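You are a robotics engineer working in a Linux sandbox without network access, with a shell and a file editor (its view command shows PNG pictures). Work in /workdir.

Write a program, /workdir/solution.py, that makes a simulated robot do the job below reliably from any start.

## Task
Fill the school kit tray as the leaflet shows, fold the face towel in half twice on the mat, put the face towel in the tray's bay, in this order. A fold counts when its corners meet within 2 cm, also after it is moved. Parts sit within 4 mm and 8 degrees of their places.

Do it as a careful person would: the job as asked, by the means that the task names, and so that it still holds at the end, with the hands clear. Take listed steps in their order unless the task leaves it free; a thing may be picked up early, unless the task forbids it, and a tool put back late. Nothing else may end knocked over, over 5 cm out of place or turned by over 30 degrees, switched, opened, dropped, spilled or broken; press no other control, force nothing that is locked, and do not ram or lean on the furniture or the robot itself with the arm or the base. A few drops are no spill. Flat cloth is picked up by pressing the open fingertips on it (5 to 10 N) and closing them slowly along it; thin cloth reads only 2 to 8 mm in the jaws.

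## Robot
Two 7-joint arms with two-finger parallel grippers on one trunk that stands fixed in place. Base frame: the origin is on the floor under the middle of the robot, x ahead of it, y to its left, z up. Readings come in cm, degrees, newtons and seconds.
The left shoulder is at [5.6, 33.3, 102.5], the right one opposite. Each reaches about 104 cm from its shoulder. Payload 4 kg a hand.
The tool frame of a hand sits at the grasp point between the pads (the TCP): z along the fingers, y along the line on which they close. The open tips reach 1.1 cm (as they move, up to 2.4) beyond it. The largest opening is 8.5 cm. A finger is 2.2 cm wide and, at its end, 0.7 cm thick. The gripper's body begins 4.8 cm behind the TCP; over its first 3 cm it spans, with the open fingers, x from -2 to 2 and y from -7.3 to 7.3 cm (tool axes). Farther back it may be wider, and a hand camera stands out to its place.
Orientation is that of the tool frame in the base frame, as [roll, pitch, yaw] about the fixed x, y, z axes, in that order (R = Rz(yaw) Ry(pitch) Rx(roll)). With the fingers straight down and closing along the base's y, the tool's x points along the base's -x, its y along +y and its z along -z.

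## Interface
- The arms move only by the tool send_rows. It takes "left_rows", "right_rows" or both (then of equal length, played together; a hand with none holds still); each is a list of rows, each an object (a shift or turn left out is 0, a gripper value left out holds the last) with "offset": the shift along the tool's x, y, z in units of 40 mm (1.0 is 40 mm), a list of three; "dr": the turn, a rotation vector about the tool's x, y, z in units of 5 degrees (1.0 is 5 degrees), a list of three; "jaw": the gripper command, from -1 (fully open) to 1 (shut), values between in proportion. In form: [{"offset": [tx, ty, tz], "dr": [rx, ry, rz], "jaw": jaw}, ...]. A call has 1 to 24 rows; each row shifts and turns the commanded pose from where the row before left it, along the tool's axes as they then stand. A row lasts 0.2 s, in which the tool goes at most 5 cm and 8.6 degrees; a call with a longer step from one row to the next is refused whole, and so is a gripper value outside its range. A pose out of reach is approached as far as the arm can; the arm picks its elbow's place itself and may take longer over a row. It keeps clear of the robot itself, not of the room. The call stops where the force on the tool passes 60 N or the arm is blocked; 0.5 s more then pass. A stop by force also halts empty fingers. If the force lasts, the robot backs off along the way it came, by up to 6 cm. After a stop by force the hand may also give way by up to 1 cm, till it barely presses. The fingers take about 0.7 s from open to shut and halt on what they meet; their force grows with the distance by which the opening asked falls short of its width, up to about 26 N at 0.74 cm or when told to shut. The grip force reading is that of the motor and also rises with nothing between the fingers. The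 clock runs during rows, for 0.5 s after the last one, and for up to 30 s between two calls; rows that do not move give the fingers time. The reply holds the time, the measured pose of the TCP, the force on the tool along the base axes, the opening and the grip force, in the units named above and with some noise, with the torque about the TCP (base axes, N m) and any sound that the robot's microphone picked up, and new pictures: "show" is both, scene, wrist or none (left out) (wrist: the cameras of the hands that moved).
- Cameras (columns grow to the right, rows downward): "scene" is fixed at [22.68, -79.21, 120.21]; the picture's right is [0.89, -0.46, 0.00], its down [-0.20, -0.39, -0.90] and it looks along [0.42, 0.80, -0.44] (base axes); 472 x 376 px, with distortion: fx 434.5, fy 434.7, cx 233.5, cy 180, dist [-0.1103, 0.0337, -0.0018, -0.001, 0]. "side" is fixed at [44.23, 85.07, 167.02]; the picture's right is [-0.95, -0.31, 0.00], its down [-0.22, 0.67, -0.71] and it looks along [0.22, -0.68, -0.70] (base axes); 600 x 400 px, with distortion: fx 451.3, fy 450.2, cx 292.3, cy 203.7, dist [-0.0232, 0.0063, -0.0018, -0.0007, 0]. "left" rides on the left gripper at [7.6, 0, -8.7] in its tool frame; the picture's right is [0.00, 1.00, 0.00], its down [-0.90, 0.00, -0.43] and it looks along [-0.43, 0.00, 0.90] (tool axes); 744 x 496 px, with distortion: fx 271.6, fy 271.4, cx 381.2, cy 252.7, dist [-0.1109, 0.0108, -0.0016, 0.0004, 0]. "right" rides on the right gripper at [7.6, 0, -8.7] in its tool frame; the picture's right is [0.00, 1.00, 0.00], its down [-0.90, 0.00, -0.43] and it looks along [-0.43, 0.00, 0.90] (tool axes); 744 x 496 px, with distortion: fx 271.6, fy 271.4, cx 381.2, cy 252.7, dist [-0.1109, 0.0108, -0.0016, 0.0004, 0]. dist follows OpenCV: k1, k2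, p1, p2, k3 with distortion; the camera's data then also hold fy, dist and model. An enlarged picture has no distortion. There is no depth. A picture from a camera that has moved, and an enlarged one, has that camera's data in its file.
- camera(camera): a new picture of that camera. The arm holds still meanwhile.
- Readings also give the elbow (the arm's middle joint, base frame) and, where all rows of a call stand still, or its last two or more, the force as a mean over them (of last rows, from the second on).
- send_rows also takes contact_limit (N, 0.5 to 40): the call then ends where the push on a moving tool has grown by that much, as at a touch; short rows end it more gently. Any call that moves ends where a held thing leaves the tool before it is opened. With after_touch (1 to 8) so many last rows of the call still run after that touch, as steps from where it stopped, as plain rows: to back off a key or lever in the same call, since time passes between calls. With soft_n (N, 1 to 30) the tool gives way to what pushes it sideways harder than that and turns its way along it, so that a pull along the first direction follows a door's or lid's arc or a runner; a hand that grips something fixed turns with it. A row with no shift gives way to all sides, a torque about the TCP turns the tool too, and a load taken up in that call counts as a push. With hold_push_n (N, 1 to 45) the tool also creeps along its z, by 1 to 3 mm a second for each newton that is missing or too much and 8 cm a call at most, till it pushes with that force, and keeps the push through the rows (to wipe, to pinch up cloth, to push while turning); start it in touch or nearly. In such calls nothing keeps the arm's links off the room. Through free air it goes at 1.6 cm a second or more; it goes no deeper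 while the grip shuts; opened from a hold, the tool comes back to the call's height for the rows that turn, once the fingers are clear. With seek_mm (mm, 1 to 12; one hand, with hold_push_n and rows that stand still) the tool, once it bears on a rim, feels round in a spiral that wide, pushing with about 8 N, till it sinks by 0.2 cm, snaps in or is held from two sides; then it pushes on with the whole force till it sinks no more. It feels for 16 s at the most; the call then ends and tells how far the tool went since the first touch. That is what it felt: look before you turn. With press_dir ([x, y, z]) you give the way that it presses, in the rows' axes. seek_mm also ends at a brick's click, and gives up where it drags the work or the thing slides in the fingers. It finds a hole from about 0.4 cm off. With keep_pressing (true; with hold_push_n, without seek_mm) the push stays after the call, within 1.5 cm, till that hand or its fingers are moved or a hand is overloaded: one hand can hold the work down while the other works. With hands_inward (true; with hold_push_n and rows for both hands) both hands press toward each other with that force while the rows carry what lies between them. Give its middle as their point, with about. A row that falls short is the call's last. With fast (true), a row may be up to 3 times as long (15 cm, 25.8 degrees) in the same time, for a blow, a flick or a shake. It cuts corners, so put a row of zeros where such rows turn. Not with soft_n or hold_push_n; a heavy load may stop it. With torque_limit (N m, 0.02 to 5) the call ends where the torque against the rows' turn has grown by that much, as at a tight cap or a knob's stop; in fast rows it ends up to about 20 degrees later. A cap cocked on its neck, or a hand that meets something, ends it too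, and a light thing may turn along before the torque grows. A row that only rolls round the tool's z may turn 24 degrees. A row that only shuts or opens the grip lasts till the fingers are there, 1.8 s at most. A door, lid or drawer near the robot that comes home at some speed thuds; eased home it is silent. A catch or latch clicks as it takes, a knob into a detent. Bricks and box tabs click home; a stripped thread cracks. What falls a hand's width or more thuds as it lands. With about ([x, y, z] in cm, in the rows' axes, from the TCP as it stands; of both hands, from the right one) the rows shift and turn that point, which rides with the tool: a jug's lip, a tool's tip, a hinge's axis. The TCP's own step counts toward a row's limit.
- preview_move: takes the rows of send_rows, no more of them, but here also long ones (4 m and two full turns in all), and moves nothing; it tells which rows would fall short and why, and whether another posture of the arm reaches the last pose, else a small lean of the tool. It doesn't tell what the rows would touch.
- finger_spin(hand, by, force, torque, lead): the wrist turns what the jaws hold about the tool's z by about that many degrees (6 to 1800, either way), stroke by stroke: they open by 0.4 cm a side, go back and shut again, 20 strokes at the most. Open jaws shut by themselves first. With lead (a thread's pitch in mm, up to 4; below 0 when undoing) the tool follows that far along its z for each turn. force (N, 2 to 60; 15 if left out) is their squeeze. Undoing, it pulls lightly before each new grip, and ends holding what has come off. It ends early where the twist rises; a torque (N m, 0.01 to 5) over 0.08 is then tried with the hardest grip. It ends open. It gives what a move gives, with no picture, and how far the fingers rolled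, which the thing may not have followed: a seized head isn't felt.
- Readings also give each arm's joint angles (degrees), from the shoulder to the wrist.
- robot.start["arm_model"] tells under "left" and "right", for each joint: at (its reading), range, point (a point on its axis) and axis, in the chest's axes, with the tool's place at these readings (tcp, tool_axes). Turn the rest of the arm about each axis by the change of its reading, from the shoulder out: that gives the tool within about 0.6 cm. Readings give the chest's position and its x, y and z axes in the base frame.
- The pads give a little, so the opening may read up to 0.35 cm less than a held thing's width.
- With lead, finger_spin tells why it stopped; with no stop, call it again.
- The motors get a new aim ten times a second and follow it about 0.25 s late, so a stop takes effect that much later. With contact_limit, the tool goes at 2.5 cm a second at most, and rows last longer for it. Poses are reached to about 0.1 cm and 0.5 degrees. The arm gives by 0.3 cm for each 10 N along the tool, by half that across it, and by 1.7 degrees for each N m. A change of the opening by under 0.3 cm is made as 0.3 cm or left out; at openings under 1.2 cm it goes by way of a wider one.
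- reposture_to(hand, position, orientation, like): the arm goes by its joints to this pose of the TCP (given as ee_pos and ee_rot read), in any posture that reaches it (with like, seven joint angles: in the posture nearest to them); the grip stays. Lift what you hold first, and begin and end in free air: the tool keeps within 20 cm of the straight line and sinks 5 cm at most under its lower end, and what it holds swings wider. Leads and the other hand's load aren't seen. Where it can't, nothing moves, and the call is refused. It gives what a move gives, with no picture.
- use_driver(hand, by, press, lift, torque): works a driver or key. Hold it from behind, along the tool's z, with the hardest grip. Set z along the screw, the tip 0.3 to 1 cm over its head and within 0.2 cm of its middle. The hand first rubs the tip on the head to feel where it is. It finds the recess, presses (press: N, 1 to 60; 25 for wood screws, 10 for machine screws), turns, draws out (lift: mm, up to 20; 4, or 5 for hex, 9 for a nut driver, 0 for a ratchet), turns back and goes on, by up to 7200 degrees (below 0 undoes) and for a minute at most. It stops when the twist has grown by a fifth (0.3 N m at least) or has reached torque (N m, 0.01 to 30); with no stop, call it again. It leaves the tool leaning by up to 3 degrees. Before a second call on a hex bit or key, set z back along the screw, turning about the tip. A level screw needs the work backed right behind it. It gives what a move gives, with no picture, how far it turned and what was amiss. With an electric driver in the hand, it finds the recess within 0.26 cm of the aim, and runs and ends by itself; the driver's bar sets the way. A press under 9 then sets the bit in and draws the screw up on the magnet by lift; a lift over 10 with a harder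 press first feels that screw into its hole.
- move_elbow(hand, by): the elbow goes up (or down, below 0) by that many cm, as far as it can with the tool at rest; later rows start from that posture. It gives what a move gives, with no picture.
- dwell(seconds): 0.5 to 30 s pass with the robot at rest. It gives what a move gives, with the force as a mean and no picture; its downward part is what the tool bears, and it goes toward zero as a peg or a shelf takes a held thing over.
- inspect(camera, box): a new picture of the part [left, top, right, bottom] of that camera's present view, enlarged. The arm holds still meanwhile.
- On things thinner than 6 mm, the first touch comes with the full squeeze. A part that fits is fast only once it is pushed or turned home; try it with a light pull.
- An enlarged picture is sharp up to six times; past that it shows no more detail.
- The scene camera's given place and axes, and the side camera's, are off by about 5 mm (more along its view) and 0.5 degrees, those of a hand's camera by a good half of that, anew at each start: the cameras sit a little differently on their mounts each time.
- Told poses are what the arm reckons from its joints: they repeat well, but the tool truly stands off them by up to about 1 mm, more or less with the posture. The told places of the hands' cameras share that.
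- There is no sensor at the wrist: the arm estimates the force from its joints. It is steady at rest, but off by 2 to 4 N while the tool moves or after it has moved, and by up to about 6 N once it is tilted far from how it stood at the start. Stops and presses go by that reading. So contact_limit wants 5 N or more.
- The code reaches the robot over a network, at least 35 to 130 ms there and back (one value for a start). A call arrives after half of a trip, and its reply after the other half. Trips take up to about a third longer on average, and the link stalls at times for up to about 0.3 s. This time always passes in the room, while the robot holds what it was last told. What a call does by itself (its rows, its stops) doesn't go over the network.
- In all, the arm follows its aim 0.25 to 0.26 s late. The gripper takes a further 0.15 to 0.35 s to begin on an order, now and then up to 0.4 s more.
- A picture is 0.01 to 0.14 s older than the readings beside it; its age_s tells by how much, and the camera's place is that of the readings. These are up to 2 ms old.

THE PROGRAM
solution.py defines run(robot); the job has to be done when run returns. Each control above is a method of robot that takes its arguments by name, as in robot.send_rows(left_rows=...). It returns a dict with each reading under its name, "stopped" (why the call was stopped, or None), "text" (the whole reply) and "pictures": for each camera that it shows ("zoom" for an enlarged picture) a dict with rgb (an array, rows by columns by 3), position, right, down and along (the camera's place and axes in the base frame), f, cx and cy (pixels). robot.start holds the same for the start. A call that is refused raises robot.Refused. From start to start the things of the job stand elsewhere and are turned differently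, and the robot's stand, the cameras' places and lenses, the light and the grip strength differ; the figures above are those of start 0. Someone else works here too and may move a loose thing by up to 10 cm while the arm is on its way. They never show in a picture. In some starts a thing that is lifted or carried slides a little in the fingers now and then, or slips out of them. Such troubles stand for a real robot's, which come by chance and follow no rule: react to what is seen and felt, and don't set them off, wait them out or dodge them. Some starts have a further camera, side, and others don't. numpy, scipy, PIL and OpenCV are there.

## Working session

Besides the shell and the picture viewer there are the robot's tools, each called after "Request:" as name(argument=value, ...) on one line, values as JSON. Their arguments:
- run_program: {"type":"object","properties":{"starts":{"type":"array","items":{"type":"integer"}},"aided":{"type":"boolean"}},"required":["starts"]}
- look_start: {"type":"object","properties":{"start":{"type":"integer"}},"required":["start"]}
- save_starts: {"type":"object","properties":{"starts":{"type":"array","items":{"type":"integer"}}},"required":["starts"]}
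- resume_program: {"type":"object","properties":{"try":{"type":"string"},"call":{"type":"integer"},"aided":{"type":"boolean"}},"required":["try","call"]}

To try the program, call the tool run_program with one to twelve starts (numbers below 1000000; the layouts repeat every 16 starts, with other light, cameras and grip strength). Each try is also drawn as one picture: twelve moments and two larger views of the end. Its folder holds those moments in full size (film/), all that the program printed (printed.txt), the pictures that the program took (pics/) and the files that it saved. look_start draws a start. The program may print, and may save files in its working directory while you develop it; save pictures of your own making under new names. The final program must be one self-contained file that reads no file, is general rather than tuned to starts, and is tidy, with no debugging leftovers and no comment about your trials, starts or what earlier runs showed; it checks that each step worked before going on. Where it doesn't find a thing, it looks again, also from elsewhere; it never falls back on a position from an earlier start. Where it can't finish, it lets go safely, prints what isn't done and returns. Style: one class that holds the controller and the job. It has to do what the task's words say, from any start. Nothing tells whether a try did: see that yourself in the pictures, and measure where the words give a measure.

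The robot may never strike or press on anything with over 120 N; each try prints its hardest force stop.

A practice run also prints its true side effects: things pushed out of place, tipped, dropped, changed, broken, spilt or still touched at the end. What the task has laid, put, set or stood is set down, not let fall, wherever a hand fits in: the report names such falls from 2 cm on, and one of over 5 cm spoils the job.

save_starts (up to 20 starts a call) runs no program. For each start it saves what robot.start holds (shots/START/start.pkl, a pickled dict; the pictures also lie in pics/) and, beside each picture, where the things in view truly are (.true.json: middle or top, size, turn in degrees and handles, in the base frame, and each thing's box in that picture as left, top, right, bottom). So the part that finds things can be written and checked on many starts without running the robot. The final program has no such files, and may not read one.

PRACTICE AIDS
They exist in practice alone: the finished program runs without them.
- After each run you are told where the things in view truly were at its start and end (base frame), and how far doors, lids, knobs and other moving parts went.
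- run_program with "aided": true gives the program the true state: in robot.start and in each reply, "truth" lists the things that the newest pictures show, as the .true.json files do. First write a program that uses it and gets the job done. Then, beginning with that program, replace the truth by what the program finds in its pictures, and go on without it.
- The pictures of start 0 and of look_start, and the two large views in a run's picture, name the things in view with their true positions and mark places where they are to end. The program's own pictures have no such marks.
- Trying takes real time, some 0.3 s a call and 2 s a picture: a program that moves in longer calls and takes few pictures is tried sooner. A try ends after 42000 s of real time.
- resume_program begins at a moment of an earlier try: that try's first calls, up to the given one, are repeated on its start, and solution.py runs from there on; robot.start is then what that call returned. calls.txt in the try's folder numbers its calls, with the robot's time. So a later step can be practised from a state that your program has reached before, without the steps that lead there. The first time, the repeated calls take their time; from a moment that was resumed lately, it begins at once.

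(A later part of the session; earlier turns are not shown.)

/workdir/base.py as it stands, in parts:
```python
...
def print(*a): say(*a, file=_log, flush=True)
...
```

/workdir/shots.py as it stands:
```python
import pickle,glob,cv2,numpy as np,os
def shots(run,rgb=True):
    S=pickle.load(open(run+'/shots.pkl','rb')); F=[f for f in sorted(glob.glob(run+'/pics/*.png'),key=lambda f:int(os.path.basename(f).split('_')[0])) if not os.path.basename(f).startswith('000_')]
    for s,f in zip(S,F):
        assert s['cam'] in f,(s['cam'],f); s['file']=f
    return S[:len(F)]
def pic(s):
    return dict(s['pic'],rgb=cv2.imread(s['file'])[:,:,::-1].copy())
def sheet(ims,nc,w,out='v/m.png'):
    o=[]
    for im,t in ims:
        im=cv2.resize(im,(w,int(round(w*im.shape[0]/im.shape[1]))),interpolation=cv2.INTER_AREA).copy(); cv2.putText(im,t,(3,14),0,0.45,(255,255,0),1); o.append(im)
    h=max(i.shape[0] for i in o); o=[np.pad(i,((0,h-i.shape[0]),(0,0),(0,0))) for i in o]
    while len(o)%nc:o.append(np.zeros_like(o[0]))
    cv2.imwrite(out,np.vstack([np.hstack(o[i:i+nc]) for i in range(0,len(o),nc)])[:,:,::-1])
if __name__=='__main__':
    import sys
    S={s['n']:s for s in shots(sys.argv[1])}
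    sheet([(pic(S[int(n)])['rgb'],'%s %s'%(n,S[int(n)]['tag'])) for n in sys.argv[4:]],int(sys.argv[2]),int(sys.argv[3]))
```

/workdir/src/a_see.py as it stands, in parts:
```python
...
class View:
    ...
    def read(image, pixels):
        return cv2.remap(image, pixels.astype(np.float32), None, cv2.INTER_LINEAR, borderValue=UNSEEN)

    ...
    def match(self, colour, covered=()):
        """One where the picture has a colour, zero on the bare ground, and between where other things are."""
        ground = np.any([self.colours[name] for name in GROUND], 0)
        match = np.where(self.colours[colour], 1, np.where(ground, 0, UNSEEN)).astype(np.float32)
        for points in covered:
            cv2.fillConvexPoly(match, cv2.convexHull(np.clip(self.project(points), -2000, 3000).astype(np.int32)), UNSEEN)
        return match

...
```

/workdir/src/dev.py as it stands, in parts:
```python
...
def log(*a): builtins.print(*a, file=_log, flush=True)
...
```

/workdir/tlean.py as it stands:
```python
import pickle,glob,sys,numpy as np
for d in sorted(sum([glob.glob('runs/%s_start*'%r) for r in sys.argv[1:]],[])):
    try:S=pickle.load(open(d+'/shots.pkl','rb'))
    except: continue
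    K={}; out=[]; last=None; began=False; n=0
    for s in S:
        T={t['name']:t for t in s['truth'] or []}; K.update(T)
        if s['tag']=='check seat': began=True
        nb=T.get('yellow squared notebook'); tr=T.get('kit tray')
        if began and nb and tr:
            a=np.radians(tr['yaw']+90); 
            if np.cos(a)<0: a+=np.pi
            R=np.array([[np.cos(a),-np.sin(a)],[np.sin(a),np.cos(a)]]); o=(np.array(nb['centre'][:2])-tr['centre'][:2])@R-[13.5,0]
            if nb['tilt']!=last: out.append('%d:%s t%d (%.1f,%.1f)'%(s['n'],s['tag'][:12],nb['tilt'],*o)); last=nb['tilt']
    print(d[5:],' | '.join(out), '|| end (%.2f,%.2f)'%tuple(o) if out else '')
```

```bash
cd /workdir; grep -n "picture" runs/042_start251/log.txt | sed -n '48,80p' | awk -F: '{print $2}' | tr '\n' ';'; cat tlie.py
```

```text
207 picture zoom take highlighter;214 picture zoom recover;217 picture right take highlighter;219 picture zoom take highlighter;228 picture zoom stand down;230 picture zoom stand down;238 picture left take highlighter;240 picture zoom take highlighter;248 picture zoom recover;250 picture right recover;252 picture zoom recover;254 picture right recover;257 picture zoom recover;259 picture right recover;261 picture zoom recover;263 picture right recover;266 picture zoom recover;268 picture right recover;270 picture zoom recover;272 picture right recover;275 picture zoom shift;277 picture right shift;279 picture zoom shift;281 picture right shift;import sys,time,pickle
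exec(open("src/a_head.py").read()+open("src/a_see.py").read()+'class Job:\n    held={}\n'+open('src/d_plan.py').read())
np.set_printoptions(precision=1,suppress=True)
st=sys.argv[1]; S=pickle.load(open('runs/038_start%s/shots.pkl'%st,'rb')); P={p.name:p for p in LEAFLET_ORDER}
j=Job(); j.bench=Pose(*[s for s in S if s['tag']=='survey'][0]['tray']); first=[s for s in S if s['tag']=='shift'][0]
j.tray=j.bench@place(-PULL); base={P[k]:Pose(*v) for k,v in first['places'].items()}; j.stand=base[NOTEBOOK]
rng=np.random.default_rng(int(st))
def show(part,places):
    t0=time.time(); c,legs=j.plan(part,j.tray,places)
    print(st,part.name,j.bench.local(middle(part,places[part])),'%.0f'%heading(places[part].R[:,2]@j.bench.R),'-> %.0f'%c,' + '.join('%s%d%s'%(l.hand[0],l.grip.lean,'_' if l.target.R[2,2]<.7 else '') for l in legs or []),'%.0fs'%(time.time()-t0),flush=True)
if st=='204': show(ERASER,{P[k]:Pose(*v) for k,v in [s for s in S if s['n']>140 and s['tag']=='take eraser'][0]['places'].items()})
for k in range(int(sys.argv[2])):
    i=rng.integers(1,6); part=LEAFLET_ORDER[i]; places={**base,**{p:j.seat(p) for p in LEAFLET_ORDER[:i]}}
    inbay=rng.random()<.5; r=9.4-part.size[2]/2-.5
    spot=j.tray@place(-5+rng.uniform(-r,r),rng.uniform(-r,r),FLOOR) if inbay else j.bench@place(rng.uniform(-14,10),rng.uniform(17,45),.6)
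    places[part]=spot@place(yaw=rng.uniform(0,360))@stances(part)[1].shifted(-part.size[2]/2*X); show(part,places)
```

```bash
cd /workdir; grep -h "PLAN glue" runs/042_start247/log.txt runs/040_start231/log.txt | sort | uniq -c; n=$(grep -n "PLAN glue" runs/042_start247/log.txt | head -1 | cut -d: -f1); sed -n "$n,+22p" runs/042_start247/log.txt | grep -v "^ *File\|\^\^\|~~\|^    [a-z]" | cut -c1-330; grep -h "found" runs/042_start247/log.txt runs/040_start231/log.txt | grep glue; echo; grep -n "PINCH\|LAYERS\|CORNER\|TOWEL seen" runs/042_start262/log.txt | cut -c1-220
```

```text
      9 PLAN glue stick 13 right lean 42 az 80->60 skew 0
PLAN glue stick 13 right lean 42 az 80->60 skew 0
204 t337 send 17 L [ 43.03  51.9  100.11] F [-0.8, 1.2, 0.1] w 4.32 0.0 q [17, 17, 62, 105, -25, 62, 53] 
      err [ 0.03 -0.1   0.11] [-0.   0.2  0.1]
== take glue stick real 952
205 t342 send 24 R [25.14 51.35 91.77] F [-2.5, -1.0, 2.7] w 3.6 0.0 q [82, 59, 16, 49, -27, 33, 19]  right hand out of reach, approached as far as the arm can: row 22 (row 22: the arm would meet the other arm; short by 2.2 cm and 1.0 degrees)
      err [ 1.24 -2.02  7.29] [-0.35 -0.13 -0.65]
== unwind real 963
206 t343 send 2 R [25.12 51.36 91.75] F [-2.5, -1.0, 2.7] w 3.6 0.1 q [82, 59, 16, 49, -27, 33, 19]  right hand out of reach, approached as far as the arm can: row 1 (row 1: the arm would meet the other arm; short by 3.6 cm and 0.0 degrees)
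      err [-0.02  0.01 -7.18] [0.01 0.07 0.07]
207 t348 send 20 R [ 46.11 -36.52 106.37] F [-0.1, 0.3, 0.7] w 3.6 0.1 q [32, 16, 50, 90, -13, 80, 18] 
      err [ 0.26 -0.03 -0.13] [ 0.5  -0.01  0.25]
208 t351 repo 0 R [ 45.83 -36.47 106.47] F [-0.6, -0.3, -0.2] w 3.6 0.1 q [-5, 13, 0, 88, 0, 79, 0] 
209 t356 send 24 R [24.87 49.95 92.91] F [-2.3, -1.1, 2.0] w 3.6 0.0 q [70, 58, -16, 50, 18, 34, -8]  right hand out of reach, approached as far as the arm can: row 23 (row 23: the arm would meet the other arm; short by 3.6 cm and 4.0 degrees)
      err [ 0.97 -3.42  8.43] [-1.4   2.25 -2.61]
Traceback (most recent call last):

576:TOWEL seen0.5 [[36.2, 46.6, 73.3], [57.2, 24.9, 73.4], [79.4, 45.5, 73.3], [58.5, 67.2, 73.6]] 73.6 1.0 spread 43.2
582:   CORNER left -1 -1.0 vs expected [-0.1  0.3  0. ] vs truth (2, array([ 0.07, -0.05]))
584:   CORNER right -1 1.0 vs expected [-0.03 -0.11  0.  ] vs truth (1, array([ 0.19, -0.05]))
595:LAYERS 0.4 0.4
596:PINCH [0.4, 0.4]
603:LAYERS 0.4 0.4
608:LAYERS 0.4 0.4
610:   CORNER left 1 -1.0 vs expected [-0.53  1.02  0.  ] vs truth (3, array([ 0.14, -0.18]))
612:   CORNER right 1 1.0 vs expected [-0.62  1.23  0.  ] vs truth (0, array([ 0.19, -0.2 ]))
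636:TOWEL seen1.0 [[45.0, 32.7, 73.3], [46.5, 33.7, 74.7], [67.8, 53.3, 74.1], [67.1, 53.6, 73.6]] 74.9 0.53 spread 30.7
640:   CORNER left 1 1.0 vs expected [ 0.05 -0.5   0.  ] vs truth (2, array([0.17, 0.27])) (3, array([ 0.47, -0.43]))
644:   CORNER left -1 1.0 vs expected [-0.15  0.26  0.  ] vs truth (0, array([0.09, 0.33])) (1, array([-1.68,  0.63]))
650:LAYERS 0.4
651:PINCH [0.4]
687:TOWEL seen1.0 [[44.5, 31.4, 73.3], [45.5, 32.6, 74.5], [66.3, 52.2, 74.1], [65.5, 52.6, 73.6]] 74.9 0.52 spread 30.1
691:   CORNER left 1 1.0 vs expected [ 0.   -0.43  0.  ] vs truth (2, array([0.02, 0.36])) (3, array([ 0.31, -0.49]))
695:   CORNER left -1 1.0 vs expected [-0.1   0.23  0.  ] vs truth (0, array([0.2 , 0.64])) (1, array([-1.35,  0.48]))
701:LAYERS 0.4
702:PINCH [0.4]
738:TOWEL seen1.0 [[44.0, 30.4, 73.3], [44.7, 31.5, 74.4], [65.3, 51.6, 74.1], [64.6, 51.9, 73.6]] 74.9 0.51 spread 30.1
742:   CORNER left 1 1.0 vs expected [-0.08 -0.49  0.  ] vs truth (2, array([0.09, 0.3 ])) (3, array([ 0.37, -0.41]))
746:   CORNER left -1 1.0 vs expected [-0.17  0.12  0.  ] vs truth (0, array([0.08, 0.73])) (1, array([-1.2 ,  0.45]))
752:LAYERS 0.4
753:PINCH [0.4]
789:TOWEL seen1.0 [[43.7, 29.2, 73.3], [44.0, 30.5, 74.4], [64.4, 51.0, 74.1], [63.6, 51.3, 73.6]] 74.9 0.51 spread 30.1
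793:   CORNER left 1 1.0 vs expected [-0.15 -0.41  0.  ] vs truth (2, array([-0.06,  0.36])) (3, array([ 0.28, -0.43]))
797:   CORNER left -1 1.0 vs expected [-0.02  0.21  0.  ] vs truth (0, array([-0.02,  1.14])) (1, array([-1.17,  0.45]))
803:LAYERS 0.4
804:PINCH [0.4]
```

```bash
cd /workdir; python ts4.py 042; python ts5.py 042; python tlean.py 042; grep -A9 "== right notebook" runs/042_start2*/log.txt | grep "fit supp" | cut -c1-150; grep -h "^P " runs/042_start2*/log.txt | tr '\n' ' '
```

```text
042 242 L2  f1 [-0.1  1.4][ 1.6  0.2] n1 | f2 [ 0.1  1.5][ 0.1  1.6][-0.3  1.5] 1.6 | 2.0 | [ 0.2  1.8][ 0.0  2.2][-1.0  2.4] 2.6 w 0.95 0.95 0.95 0.87
042 243 L3  f1 [ 0.5  0.3][ 1.9 -0.1] n1 | f2 [ 0.5  0.5][ 0.7  0.7][ 0.3  0.9] 1.0 | 1.0 | [ 0.8  0.2][ 1.1 -0.0][ 0.3  0.3] 1.1 w 0.65 0.65 0.65 0.93
042 246 L6  f1 [-0.2  0.3][ 1.7  0.0] n1 | f2 [-0.2  0.5][ 0.4  0.4][-0.1  0.4] 0.6 | 1.1 | [ 0.4  1.4][ 0.7  1.6][-0.3  1.8] 1.9 w 0.71 0.71 0.71 0.93
042 248 L8  f1 [ 0.7  0.2][ 1.9  0.2] n1 | f2 [ 0.7  0.3][ 0.4  0.7][-3.1  0.8] 3.8 | 1.1 | [ 1.1  0.4][ 0.8  0.3][-0.1  0.1] 1.2 w 0.65 0.61 0.61 1.06
042 249 L9  f1 [ 0.0  0.4][ 1.8  0.3] n1 | f2 [-0.0  0.6][ 0.8  0.2][-0.3  0.0] 1.1 | 0.9 | [ 0.1  1.3][ 0.6  0.8][-0.6  1.1] 1.3 w 0.67 0.64 0.64 1.07
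042 255 L15 f1 [ 0.6  0.1][ 1.4 -0.3] n1 | f2 [ 0.6  0.2][ 0.8  0.0][-0.2  0.5] 1.1 | 1.2 | [ 1.1 -0.0][ 1.0 -0.5][-0.2 -0.0] 1.3 w 1.12 1.12 1.12 0.92
042 258 L2  f1 [ 0.1 -0.2][ 1.8 -0.1] n1 | f2 [ 0.2  0.1][ 0.9 -0.5][-0.0 -0.3] 1.0 | 1.0 | [ 0.1  0.6][ 0.6 -0.1][-0.5  0.5] 1.3 w 0.65 0.65 0.65 0.95
042 265 L9  f1 [ 0.2 -0.6][ 1.7 -0.4] n1 | f2 [ 0.2 -0.4][ 0.7 -0.5][ 0.5 -0.3] 0.9 | 0.7 | [ 0.6 -1.1][ 0.9 -1.3][ 0.2 -0.9] 1.6 w 0.76 0.72 0.72 0.97
hand -1 3 median [ 0.6  0.3  0.7  0.7 -0.2  0.8  1.1  0.2  1.0 -0.0 -0.1  0.1] sd [ 0.1  0.1  0.2  0.3  1.5  0.2  0.1  0.2  0.1  0.4  0.2  0.1]
hand 1 5 median [ 0.1  0.5  0.7  0.2 -0.1  0.0  0.2  1.3  0.6  0.8 -0.5  1.1] sd [ 0.2  0.6  0.3  0.8  0.3  0.7  0.2  1.0  0.3  1.2  0.4  1.2]
042 242 h+1 L from c1 [ 0.9 -7.0] c2 [ 2.5 -6.9] z2.9 w 0.95 0.95 
042 243 h-1 R from c1 [ 0.4 -6.9] c2 [ 2.3 -7.0] z3.1 w 0.65 0.65 
042 246 h+1 L from c1 [ 0.6 -6.9] c2 [ 2.3 -6.9] z3.0 w 0.71 0.71 
042 248 h-1 R from c1 [ 0.0 -7.0] c2 [ 1.9 -6.8] z3.1 w 0.65 0.61 
042 249 h+1 L from c1 [ 0.5 -7.2] c2 [ 2.3 -6.8] z3.0 w 0.67 0.64 
042 255 h-1 L from c1 [ 0.8 -6.7] c2 [ 2.2 -7.0] z3.0 w 1.12 1.12 
042 258 h+1 L from c1 [ 0.3 -6.9] c2 [ 2.2 -7.0] z3.0 w 0.65 0.65 
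042 262 h+1 L from c1 [ 0.5 -7.1] c2 [ 2.3 -7.4] z3.0 w 0.4 0.4 LOST
042 265 h+1 L from c1 [ 0.7 -6.9] c2 [ 2.4 -7.2] z3.0 w 0.76 0.72 
042_start242 78:check seat t90 (0.1,-0.1) | 302:right notebo t86 (0.4,-0.1) | 314:right notebo t90 (0.1,-0.0) || end (-0.13,-0.02)
042_start243 99:check seat t90 (0.1,-0.1) | 299:right notebo t94 (-0.4,-0.1) | 309:right notebo t90 (0.1,-0.1) || end (-0.10,0.00)
042_start246 81:check seat t90 (0.1,-0.1) | 277:right notebo t94 (-0.4,-0.1) | 289:right notebo t90 (-0.1,0.0) || end (-0.06,0.00)
042_start247 69:check seat t90 (0.0,-0.0) || end (-0.06,0.14)
042_start248 84:check seat t90 (0.1,0.1) || end (-0.10,0.20)
042_start249 70:check seat t90 (0.1,-0.0) || end (-0.14,0.21)
042_start251 88:check seat t90 (-0.1,0.2) || end (0.00,0.10)
042_start255 84:check seat t90 (0.0,-0.1) || end (-0.10,0.10)
042_start258 82:check seat t90 (0.0,0.1) | 302:right notebo t86 (0.4,0.1) | 314:right notebo t90 (-0.1,0.1) || end (-0.14,0.07)
042_start262 89:check seat t90 (0.1,0.0) | 286:right notebo t94 (-0.4,-0.1) | 298:right notebo t90 (0.1,0.0) || end (-0.14,0.16)
042_start263 69:check seat t90 (-0.1,-0.0) || end (-0.06,0.14)
042_start265 70:check seat t90 (0.0,-0.2) | 290:right notebo t86 (0.4,-0.1) | 302:right notebo t90 (-0.1,-0.1) || end (-0.14,0.21)
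runs/042_start242/log.txt-      fit support 0.71 [ 0.04 -0.18  0.05] [ 0.01 -0.02 -0.43] 0.2s
runs/042_start242/log.txt-      fit support 0.65 [ 0.01 -0.01  0.01] [0.01 3.82 0.01] 0.1s
runs/042_start243/log.txt-      fit support 0.76 [0.05 0.04 0.14] [ 0.02 -0.02 -0.  ] 0.2s
runs/042_start243/log.txt-      fit support 0.51 [ 0.   -0.11  0.  ] [ 0.05 -2.95  0.  ] 0.1s
runs/042_start246/log.txt-      fit support 0.72 [-0.17 -0.16 -0.11] [ 0.01  0.05 -0.05] 0.2s
runs/042_start246/log.txt-      fit support 0.69 [-0.   -0.09  0.  ] [ 0.   -3.77  0.  ] 0.2s
runs/042_start248/log.txt-      fit support 0.75 [-0.06 -0.04  0.03] [0.01 0.02 0.08] 0.2s
runs/042_start248/log.txt-      fit support 0.78 [0.01 0.1  0.01] [-0.03  0.23  0.01] 0.1s
runs/042_start249/log.txt-      fit support 0.76 [ 0.06 -0.03  0.16] [ 0.01 -0.01  0.07] 0.2s
runs/042_start249/log.txt-      fit support 0.60 [ 0.01 -0.04  0.01] [0.06 0.93 0.  ] 0.2s
runs/042_start255/log.txt-      fit support 0.70 [0.1  0.01 0.1 ] [ 0.02 -0.01 -0.05] 0.2s
runs/042_start255/log.txt-      fit support 0.54 [ 0.   -0.06  0.01] [0.03 0.12 0.01] 0.1s
runs/042_start258/log.txt-      fit support 0.73 [ 0.04 -0.07  0.02] [-0.03 -0.03  0.09] 0.2s
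runs/042_start258/log.txt-      fit support 0.48 [ 0.01 -0.    0.01] [-0.03  3.59  0.02] 0.2s
runs/042_start262/log.txt-      fit support 0.66 [0.15 0.06 0.01] [ 0.01 -0.01  0.  ] 0.2s
runs/042_start262/log.txt-      fit support 0.48 [-0.   -0.07 -0.  ] [ 0.   -3.67  0.01] 0.1s
runs/042_start265/log.txt-      fit support 0.77 [-0.03 -0.19 -0.  ] [ 0.04 -0.02 -0.31] 0.2s
runs/042_start265/log.txt-      fit support 0.47 [ 0.01 -0.07  0.01] [0.03 3.74 0.  ] 0.2s
P {'lean': 1} P {'lean': -1} P {'lean': -1} P {'lean': 1} P {'lean': 0} P {'lean': 0} P {'lean': -1} P {'lean': 0} P {'lean': 1} P {'lean': -1} P {'lean': -1} P {'lean': 1} 
```

```bash
cd /workdir; sed -n '645,651p' runs/042_start262/log.txt | cut -c1-250; for s in 246 258 242; do grep -B5 "PINCH \[[0-9.]*\]" runs/042_start$s/log.txt | grep send | cut -c1-200; done; python tg.py 4 470 042 262,246,258,242 pinched2:0 corner:5; cat tg.py
```

```text
348 t578 send 2 L [51.34 28.79 79.27] F [0.1, -0.1, -0.7] w 4.48 0.1 q [-15, 39, -22, 111, 15, 26, 32] 
      err [-0.06 -0.05 -0.01] [-0.06  0.21 -0.33]
349 t578 send 1 L [51.39 28.81 76.25] F [-0.9, 0.8, -1.2] w 4.52 0.1 q [-13, 42, -20, 112, 16, 21, 31] 
      err [-0.01 -0.03 -0.03] [-0.   0.   0.2]
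350 t582 send 7 L [51.69 28.87 75.96] F [2.2, 0.1, 8.2] w 0.4 29.9 q [-13, 43, -19, 112, 17, 20, 31] 
LAYERS 0.4
PINCH [0.4]
340 t551 send 1 L [51.13 30.07 76.22] F [3.1, 0.4, -1.1] w 4.5 0.0 q [-11, 41, -14, 112, 7, 20, 41] 
341 t554 send 7 L [51.29 30.1  76.  ] F [2.9, 1.7, 7.6] w 0.71 29.1 q [-12, 42, -15, 113, 7, 19, 41] 
365 t615 send 1 L [52.07 28.6  76.29] F [1.3, 0.0, 0.9] w 4.49 0.0 q [-13, 43, -20, 111, 21, 22, 20] 
366 t623 send 7 L [52.1  28.57 76.05] F [1.0, 0.0, 7.0] w 0.65 16.5 q [-13, 43, -20, 111, 22, 21, 20] 
365 t608 send 1 L [51.71 29.35 76.29] F [1.0, -0.5, -0.7] w 4.52 0.1 q [-14, 42, -20, 112, 20, 21, 22] 
366 t612 send 7 L [51.88 29.48 75.93] F [2.2, 0.8, 7.6] w 0.95 39.4 q [-13, 43, -19, 112, 20, 19, 22] 
import sys,glob
from shots import *
# tg.py ncols width run starts(comma) tags...
nc,w,run,starts=sys.argv[1:5]; ims=[]
for st in starts.split(','):
    S=shots('runs/%s_start%s'%(run,st))
    for tag in sys.argv[5:]:
        tag,_,k=tag.partition(':')
        m=[s for s in S if s['tag'].replace(' ','_')==tag]
        if m: ims.append((pic(m[int(k or 0)])['rgb'],'%s %s'%(st,tag)))
sheet(ims,int(nc),int(w))
```

View /workdir/v/m.png

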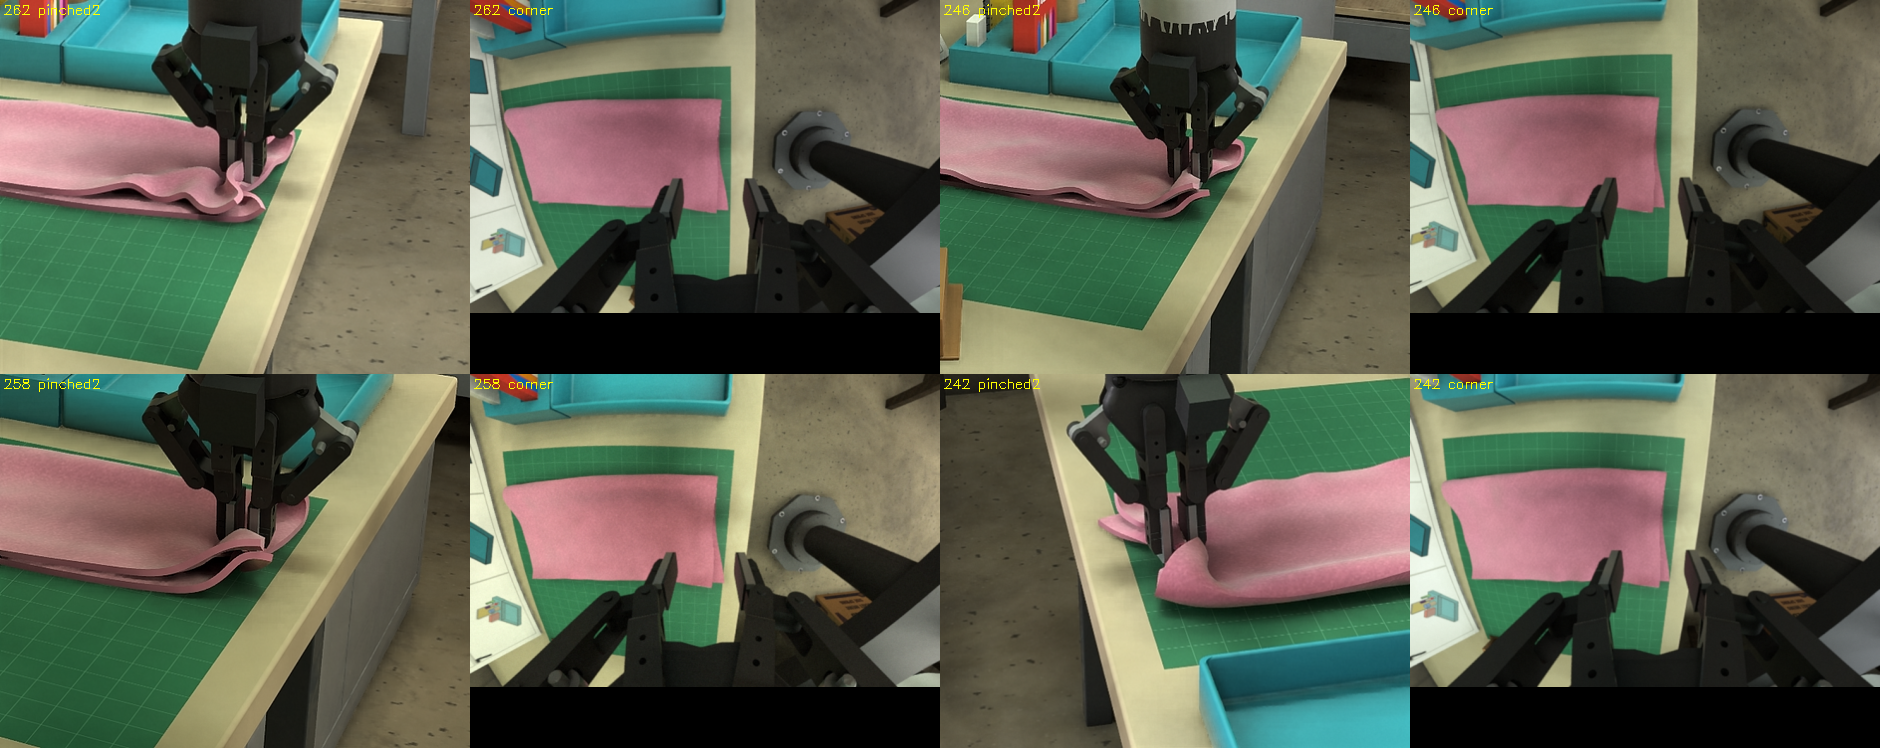

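```bash
cd /workdir; for s in 242 246 249 258 265 243 255; do echo $s $(grep "STOW" runs/042_start$s/log.txt) $(grep -c "== see towel" runs/042_start$s/log.txt); python - $s <<'EOF'
import sys,re,ast,numpy as np
np.set_printoptions(precision=1,suppress=True,linewidth=200)
L=open('/workdir/runs/042_start%s/log.txt'%sys.argv[1]).read().split('\n')
T=[(m[1],np.array(ast.literal_eval(m[2]))) for l in L for m in [re.match(r'TOWEL (\S+) (\[\[.*\]\])',l)] if m]
i=[k for k,t in enumerate(T) if t[0]=='clamped'][0]
a=np.radians(45 if int(sys.argv[1])%16 in(2,6,7,9) else 0); R=np.array([[np.cos(a),-np.sin(a),0],[np.sin(a),np.cos(a),0],[0,0,1]])
for tag,C in T[i-1:i+4]:
    C=C[np.argsort(T[i-1][1][:,2])]@R; print('  %-8s'%tag,C[0],*(C[1:]-C[0]))
EOF
done; python tg.py 4 470 042 242,246,265 clamped hanging laid final
```

```text
242 STOW left [-18.95 24. 0. ] [-0.17 0. -0.98] -45.00000000000001 6
  seen1.8  [ 48.2 -15.1  71.5] [-1.2 -1.1  0.1] [-1.3 -1.1  0.7] [-1.2 -1.6  1.7]
  clamped  [ 49.4 -14.9  73.9] [-1.9 -1.1  0.8] [-2.7 -1.1  1.3] [-2.4 -1.8  1.6]
  hanging  [ 74.  -47.5  91.6] [-1.3 -0.1  1.9] [-1.5 -0.1  2.7] [-1.9 -0.9  2.6]
  laid     [ 61.9 -35.9  76. ] [-1.6  0.1  1.8] [-1.7  0.1  2.6] [-2.1 -0.7  2.5]
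  seen1.8  [ 60.7 -34.4  73.7] [-1.8  0.3  0.4] [-2.2  0.1  1. ] [-2.5 -0.9  1.6]
246 STOW left [-19. 24. 0.] [-0.17 0. -0.98] -45.00000000000001 6
  seen1.8  [ 47.6 -15.3  70.9] [-0.4 -0.5  0.7] [-0.8 -0.1  1.1] [-0.8 -0.7  2.3]
  clamped  [ 48.5 -15.1  74.2] [-1.3 -0.6  0.6] [-2.  -0.1  1.2] [-1.8 -0.8  1.4]
  hanging  [ 72.6 -47.7  92.4] [-0.8  0.1  1.4] [-0.4  0.4  2. ] [-0.8 -0.4  2. ]
  laid     [ 60.7 -35.9  76.8] [-1.   0.1  1.3] [-0.6  0.5  2. ] [-1.1 -0.3  2. ]
  seen1.8  [ 59.5 -34.8  73.7] [-1.4  0.4  0.3] [-1.6  0.7  1.1] [-1.8 -0.3  1.7]
249 STOW left [-19.05 24. 0. ] [-0.17 0. -0.98] -45.00000000000001 6
  seen1.8  [ 47.7 -15.6  71.2] [-0.6 -0.5  0.5] [-0.7  0.4  1. ] [-0.6 -0.4  2.4]
  clamped  [ 48.2 -15.5  74.3] [-1.3 -0.6  0.6] [-1.6  0.2  1.1] [-1.1 -0.5  1.2]
  hanging  [ 72.3 -47.9  92.7] [-0.8  0.   1.3] [-0.1  0.6  1.5] [-0.5 -0.6  1.4]
  laid     [ 60.4 -36.1  77. ] [-1.   0.   1.3] [-0.3  0.6  1.5] [-0.6 -0.6  1.4]
  seen1.8  [ 59.3 -34.9  73.7] [-1.3  0.1  0.4] [-0.8  0.6  1.2] [-1.1 -0.6  1.9]
258 STOW left [-18.95 24. 0. ] [-0.17 0. -0.98] -45.00000000000001 6
  seen1.8  [ 47.8 -16.4  71.5] [-0.3 -0.   0.7] [-0.3  1.   1.2] [-0.3 -0.   2.4]
  clamped  [ 48.6 -16.2  74.2] [-1.1 -0.2  0.6] [-1.3  0.6  1.1] [-1.1 -0.3  1.2]
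  hanging  [ 72.3 -48.4  92.5] [-0.6  0.1  1.1] [0.3 0.7 1.5] [-0.3 -0.3  1.4]
  laid     [ 60.4 -36.6  76.8] [-0.7  0.1  1. ] [0.1 0.7 1.4] [-0.4 -0.3  1.4]
  seen1.8  [ 58.9 -35.3  73.7] [-0.6  0.1  0.5] [0.1 0.6 1.3] [-0.5 -0.5  1.9]
265 STOW left [-18.9 24. 0. ] [-0.17 0. -0.98] -45.00000000000001 6
  seen1.8  [ 47.7 -16.   72. ] [0.1 0.2 0.7] [-0.4  0.6  1.2] [-0.6  0.1  2.1]
  clamped  [ 48.2 -16.   74.4] [-0.3  0.3  0.3] [-0.8  0.6  0.8] [-0.9  0.2  1.1]
  hanging  [ 72.3 -48.2  92.8] [0.2 0.2 0.4] [0.5 0.5 1.1] [ 0.1 -0.1  1.2]
  laid     [ 60.4 -36.3  77.2] [0.1 0.3 0.4] [0.4 0.6 1.1] [0.  0.  1.3]
  seen1.8  [ 58.1 -35.3  73.9] [1.1 0.6 0.4] [1.3 0.9 1.2] [0.9 0.2 1.7]
243 STOW right [-19. 34. 0.] [-0.34 0. -0.94] -45.00000000000001 6
  seen1.8  [47.9 -1.4 72.1] [-0.7 -0.2  0.4] [-1.  -0.3  0.8] [-1.   0.2  2.4]
  clamped  [48.8 -1.5 74.2] [-1.4 -0.2  0.6] [-1.9 -0.3  1.2] [-1.7  0.4  1.3]
  hanging  [ 72.7 -42.7  92. ] [-0.7  0.1  1.2] [-0.8  0.   1.9] [-0.1  0.3  2. ]
  laid     [ 60.9 -31.   76.5] [-0.8  0.3  1.2] [-0.9  0.2  1.9] [-0.3  0.5  1.9]
  seen1.8  [ 59.4 -29.6  73.7] [-0.8  0.2  0.6] [-1.1 -0.1  1. ] [-0.3  0.3  1.9]
255 STOW right [-19.05 34. 0. ] [-0.34 0. -0.94] -45.00000000000001 6
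  seen1.8  [48.   4.  72.7] [-0.6 -0.5  0.6] [-0.7 -0.8  1.4] [-0.3  0.3  2.4]
  clamped  [48.6  4.  74.3] [-0.9 -0.5  0.5] [-1.1 -0.8  0.9] [-0.8  0.2  1. ]
  hanging  [ 72.8 -37.7  92.3] [-0.6 -0.1  0.9] [-1.  -0.7  1.1] [ 0.1 -0.1  1.1]
  laid     [ 60.9 -25.8  76.7] [-0.7  0.   0.9] [-1.  -0.6  1.1] [0.  0.  1.1]
  seen1.8  [ 59.5 -24.8  73.8] [-1.1 -0.1  0.5] [-1.  -0.6  1.1] [0.2 0.  2. ]
```

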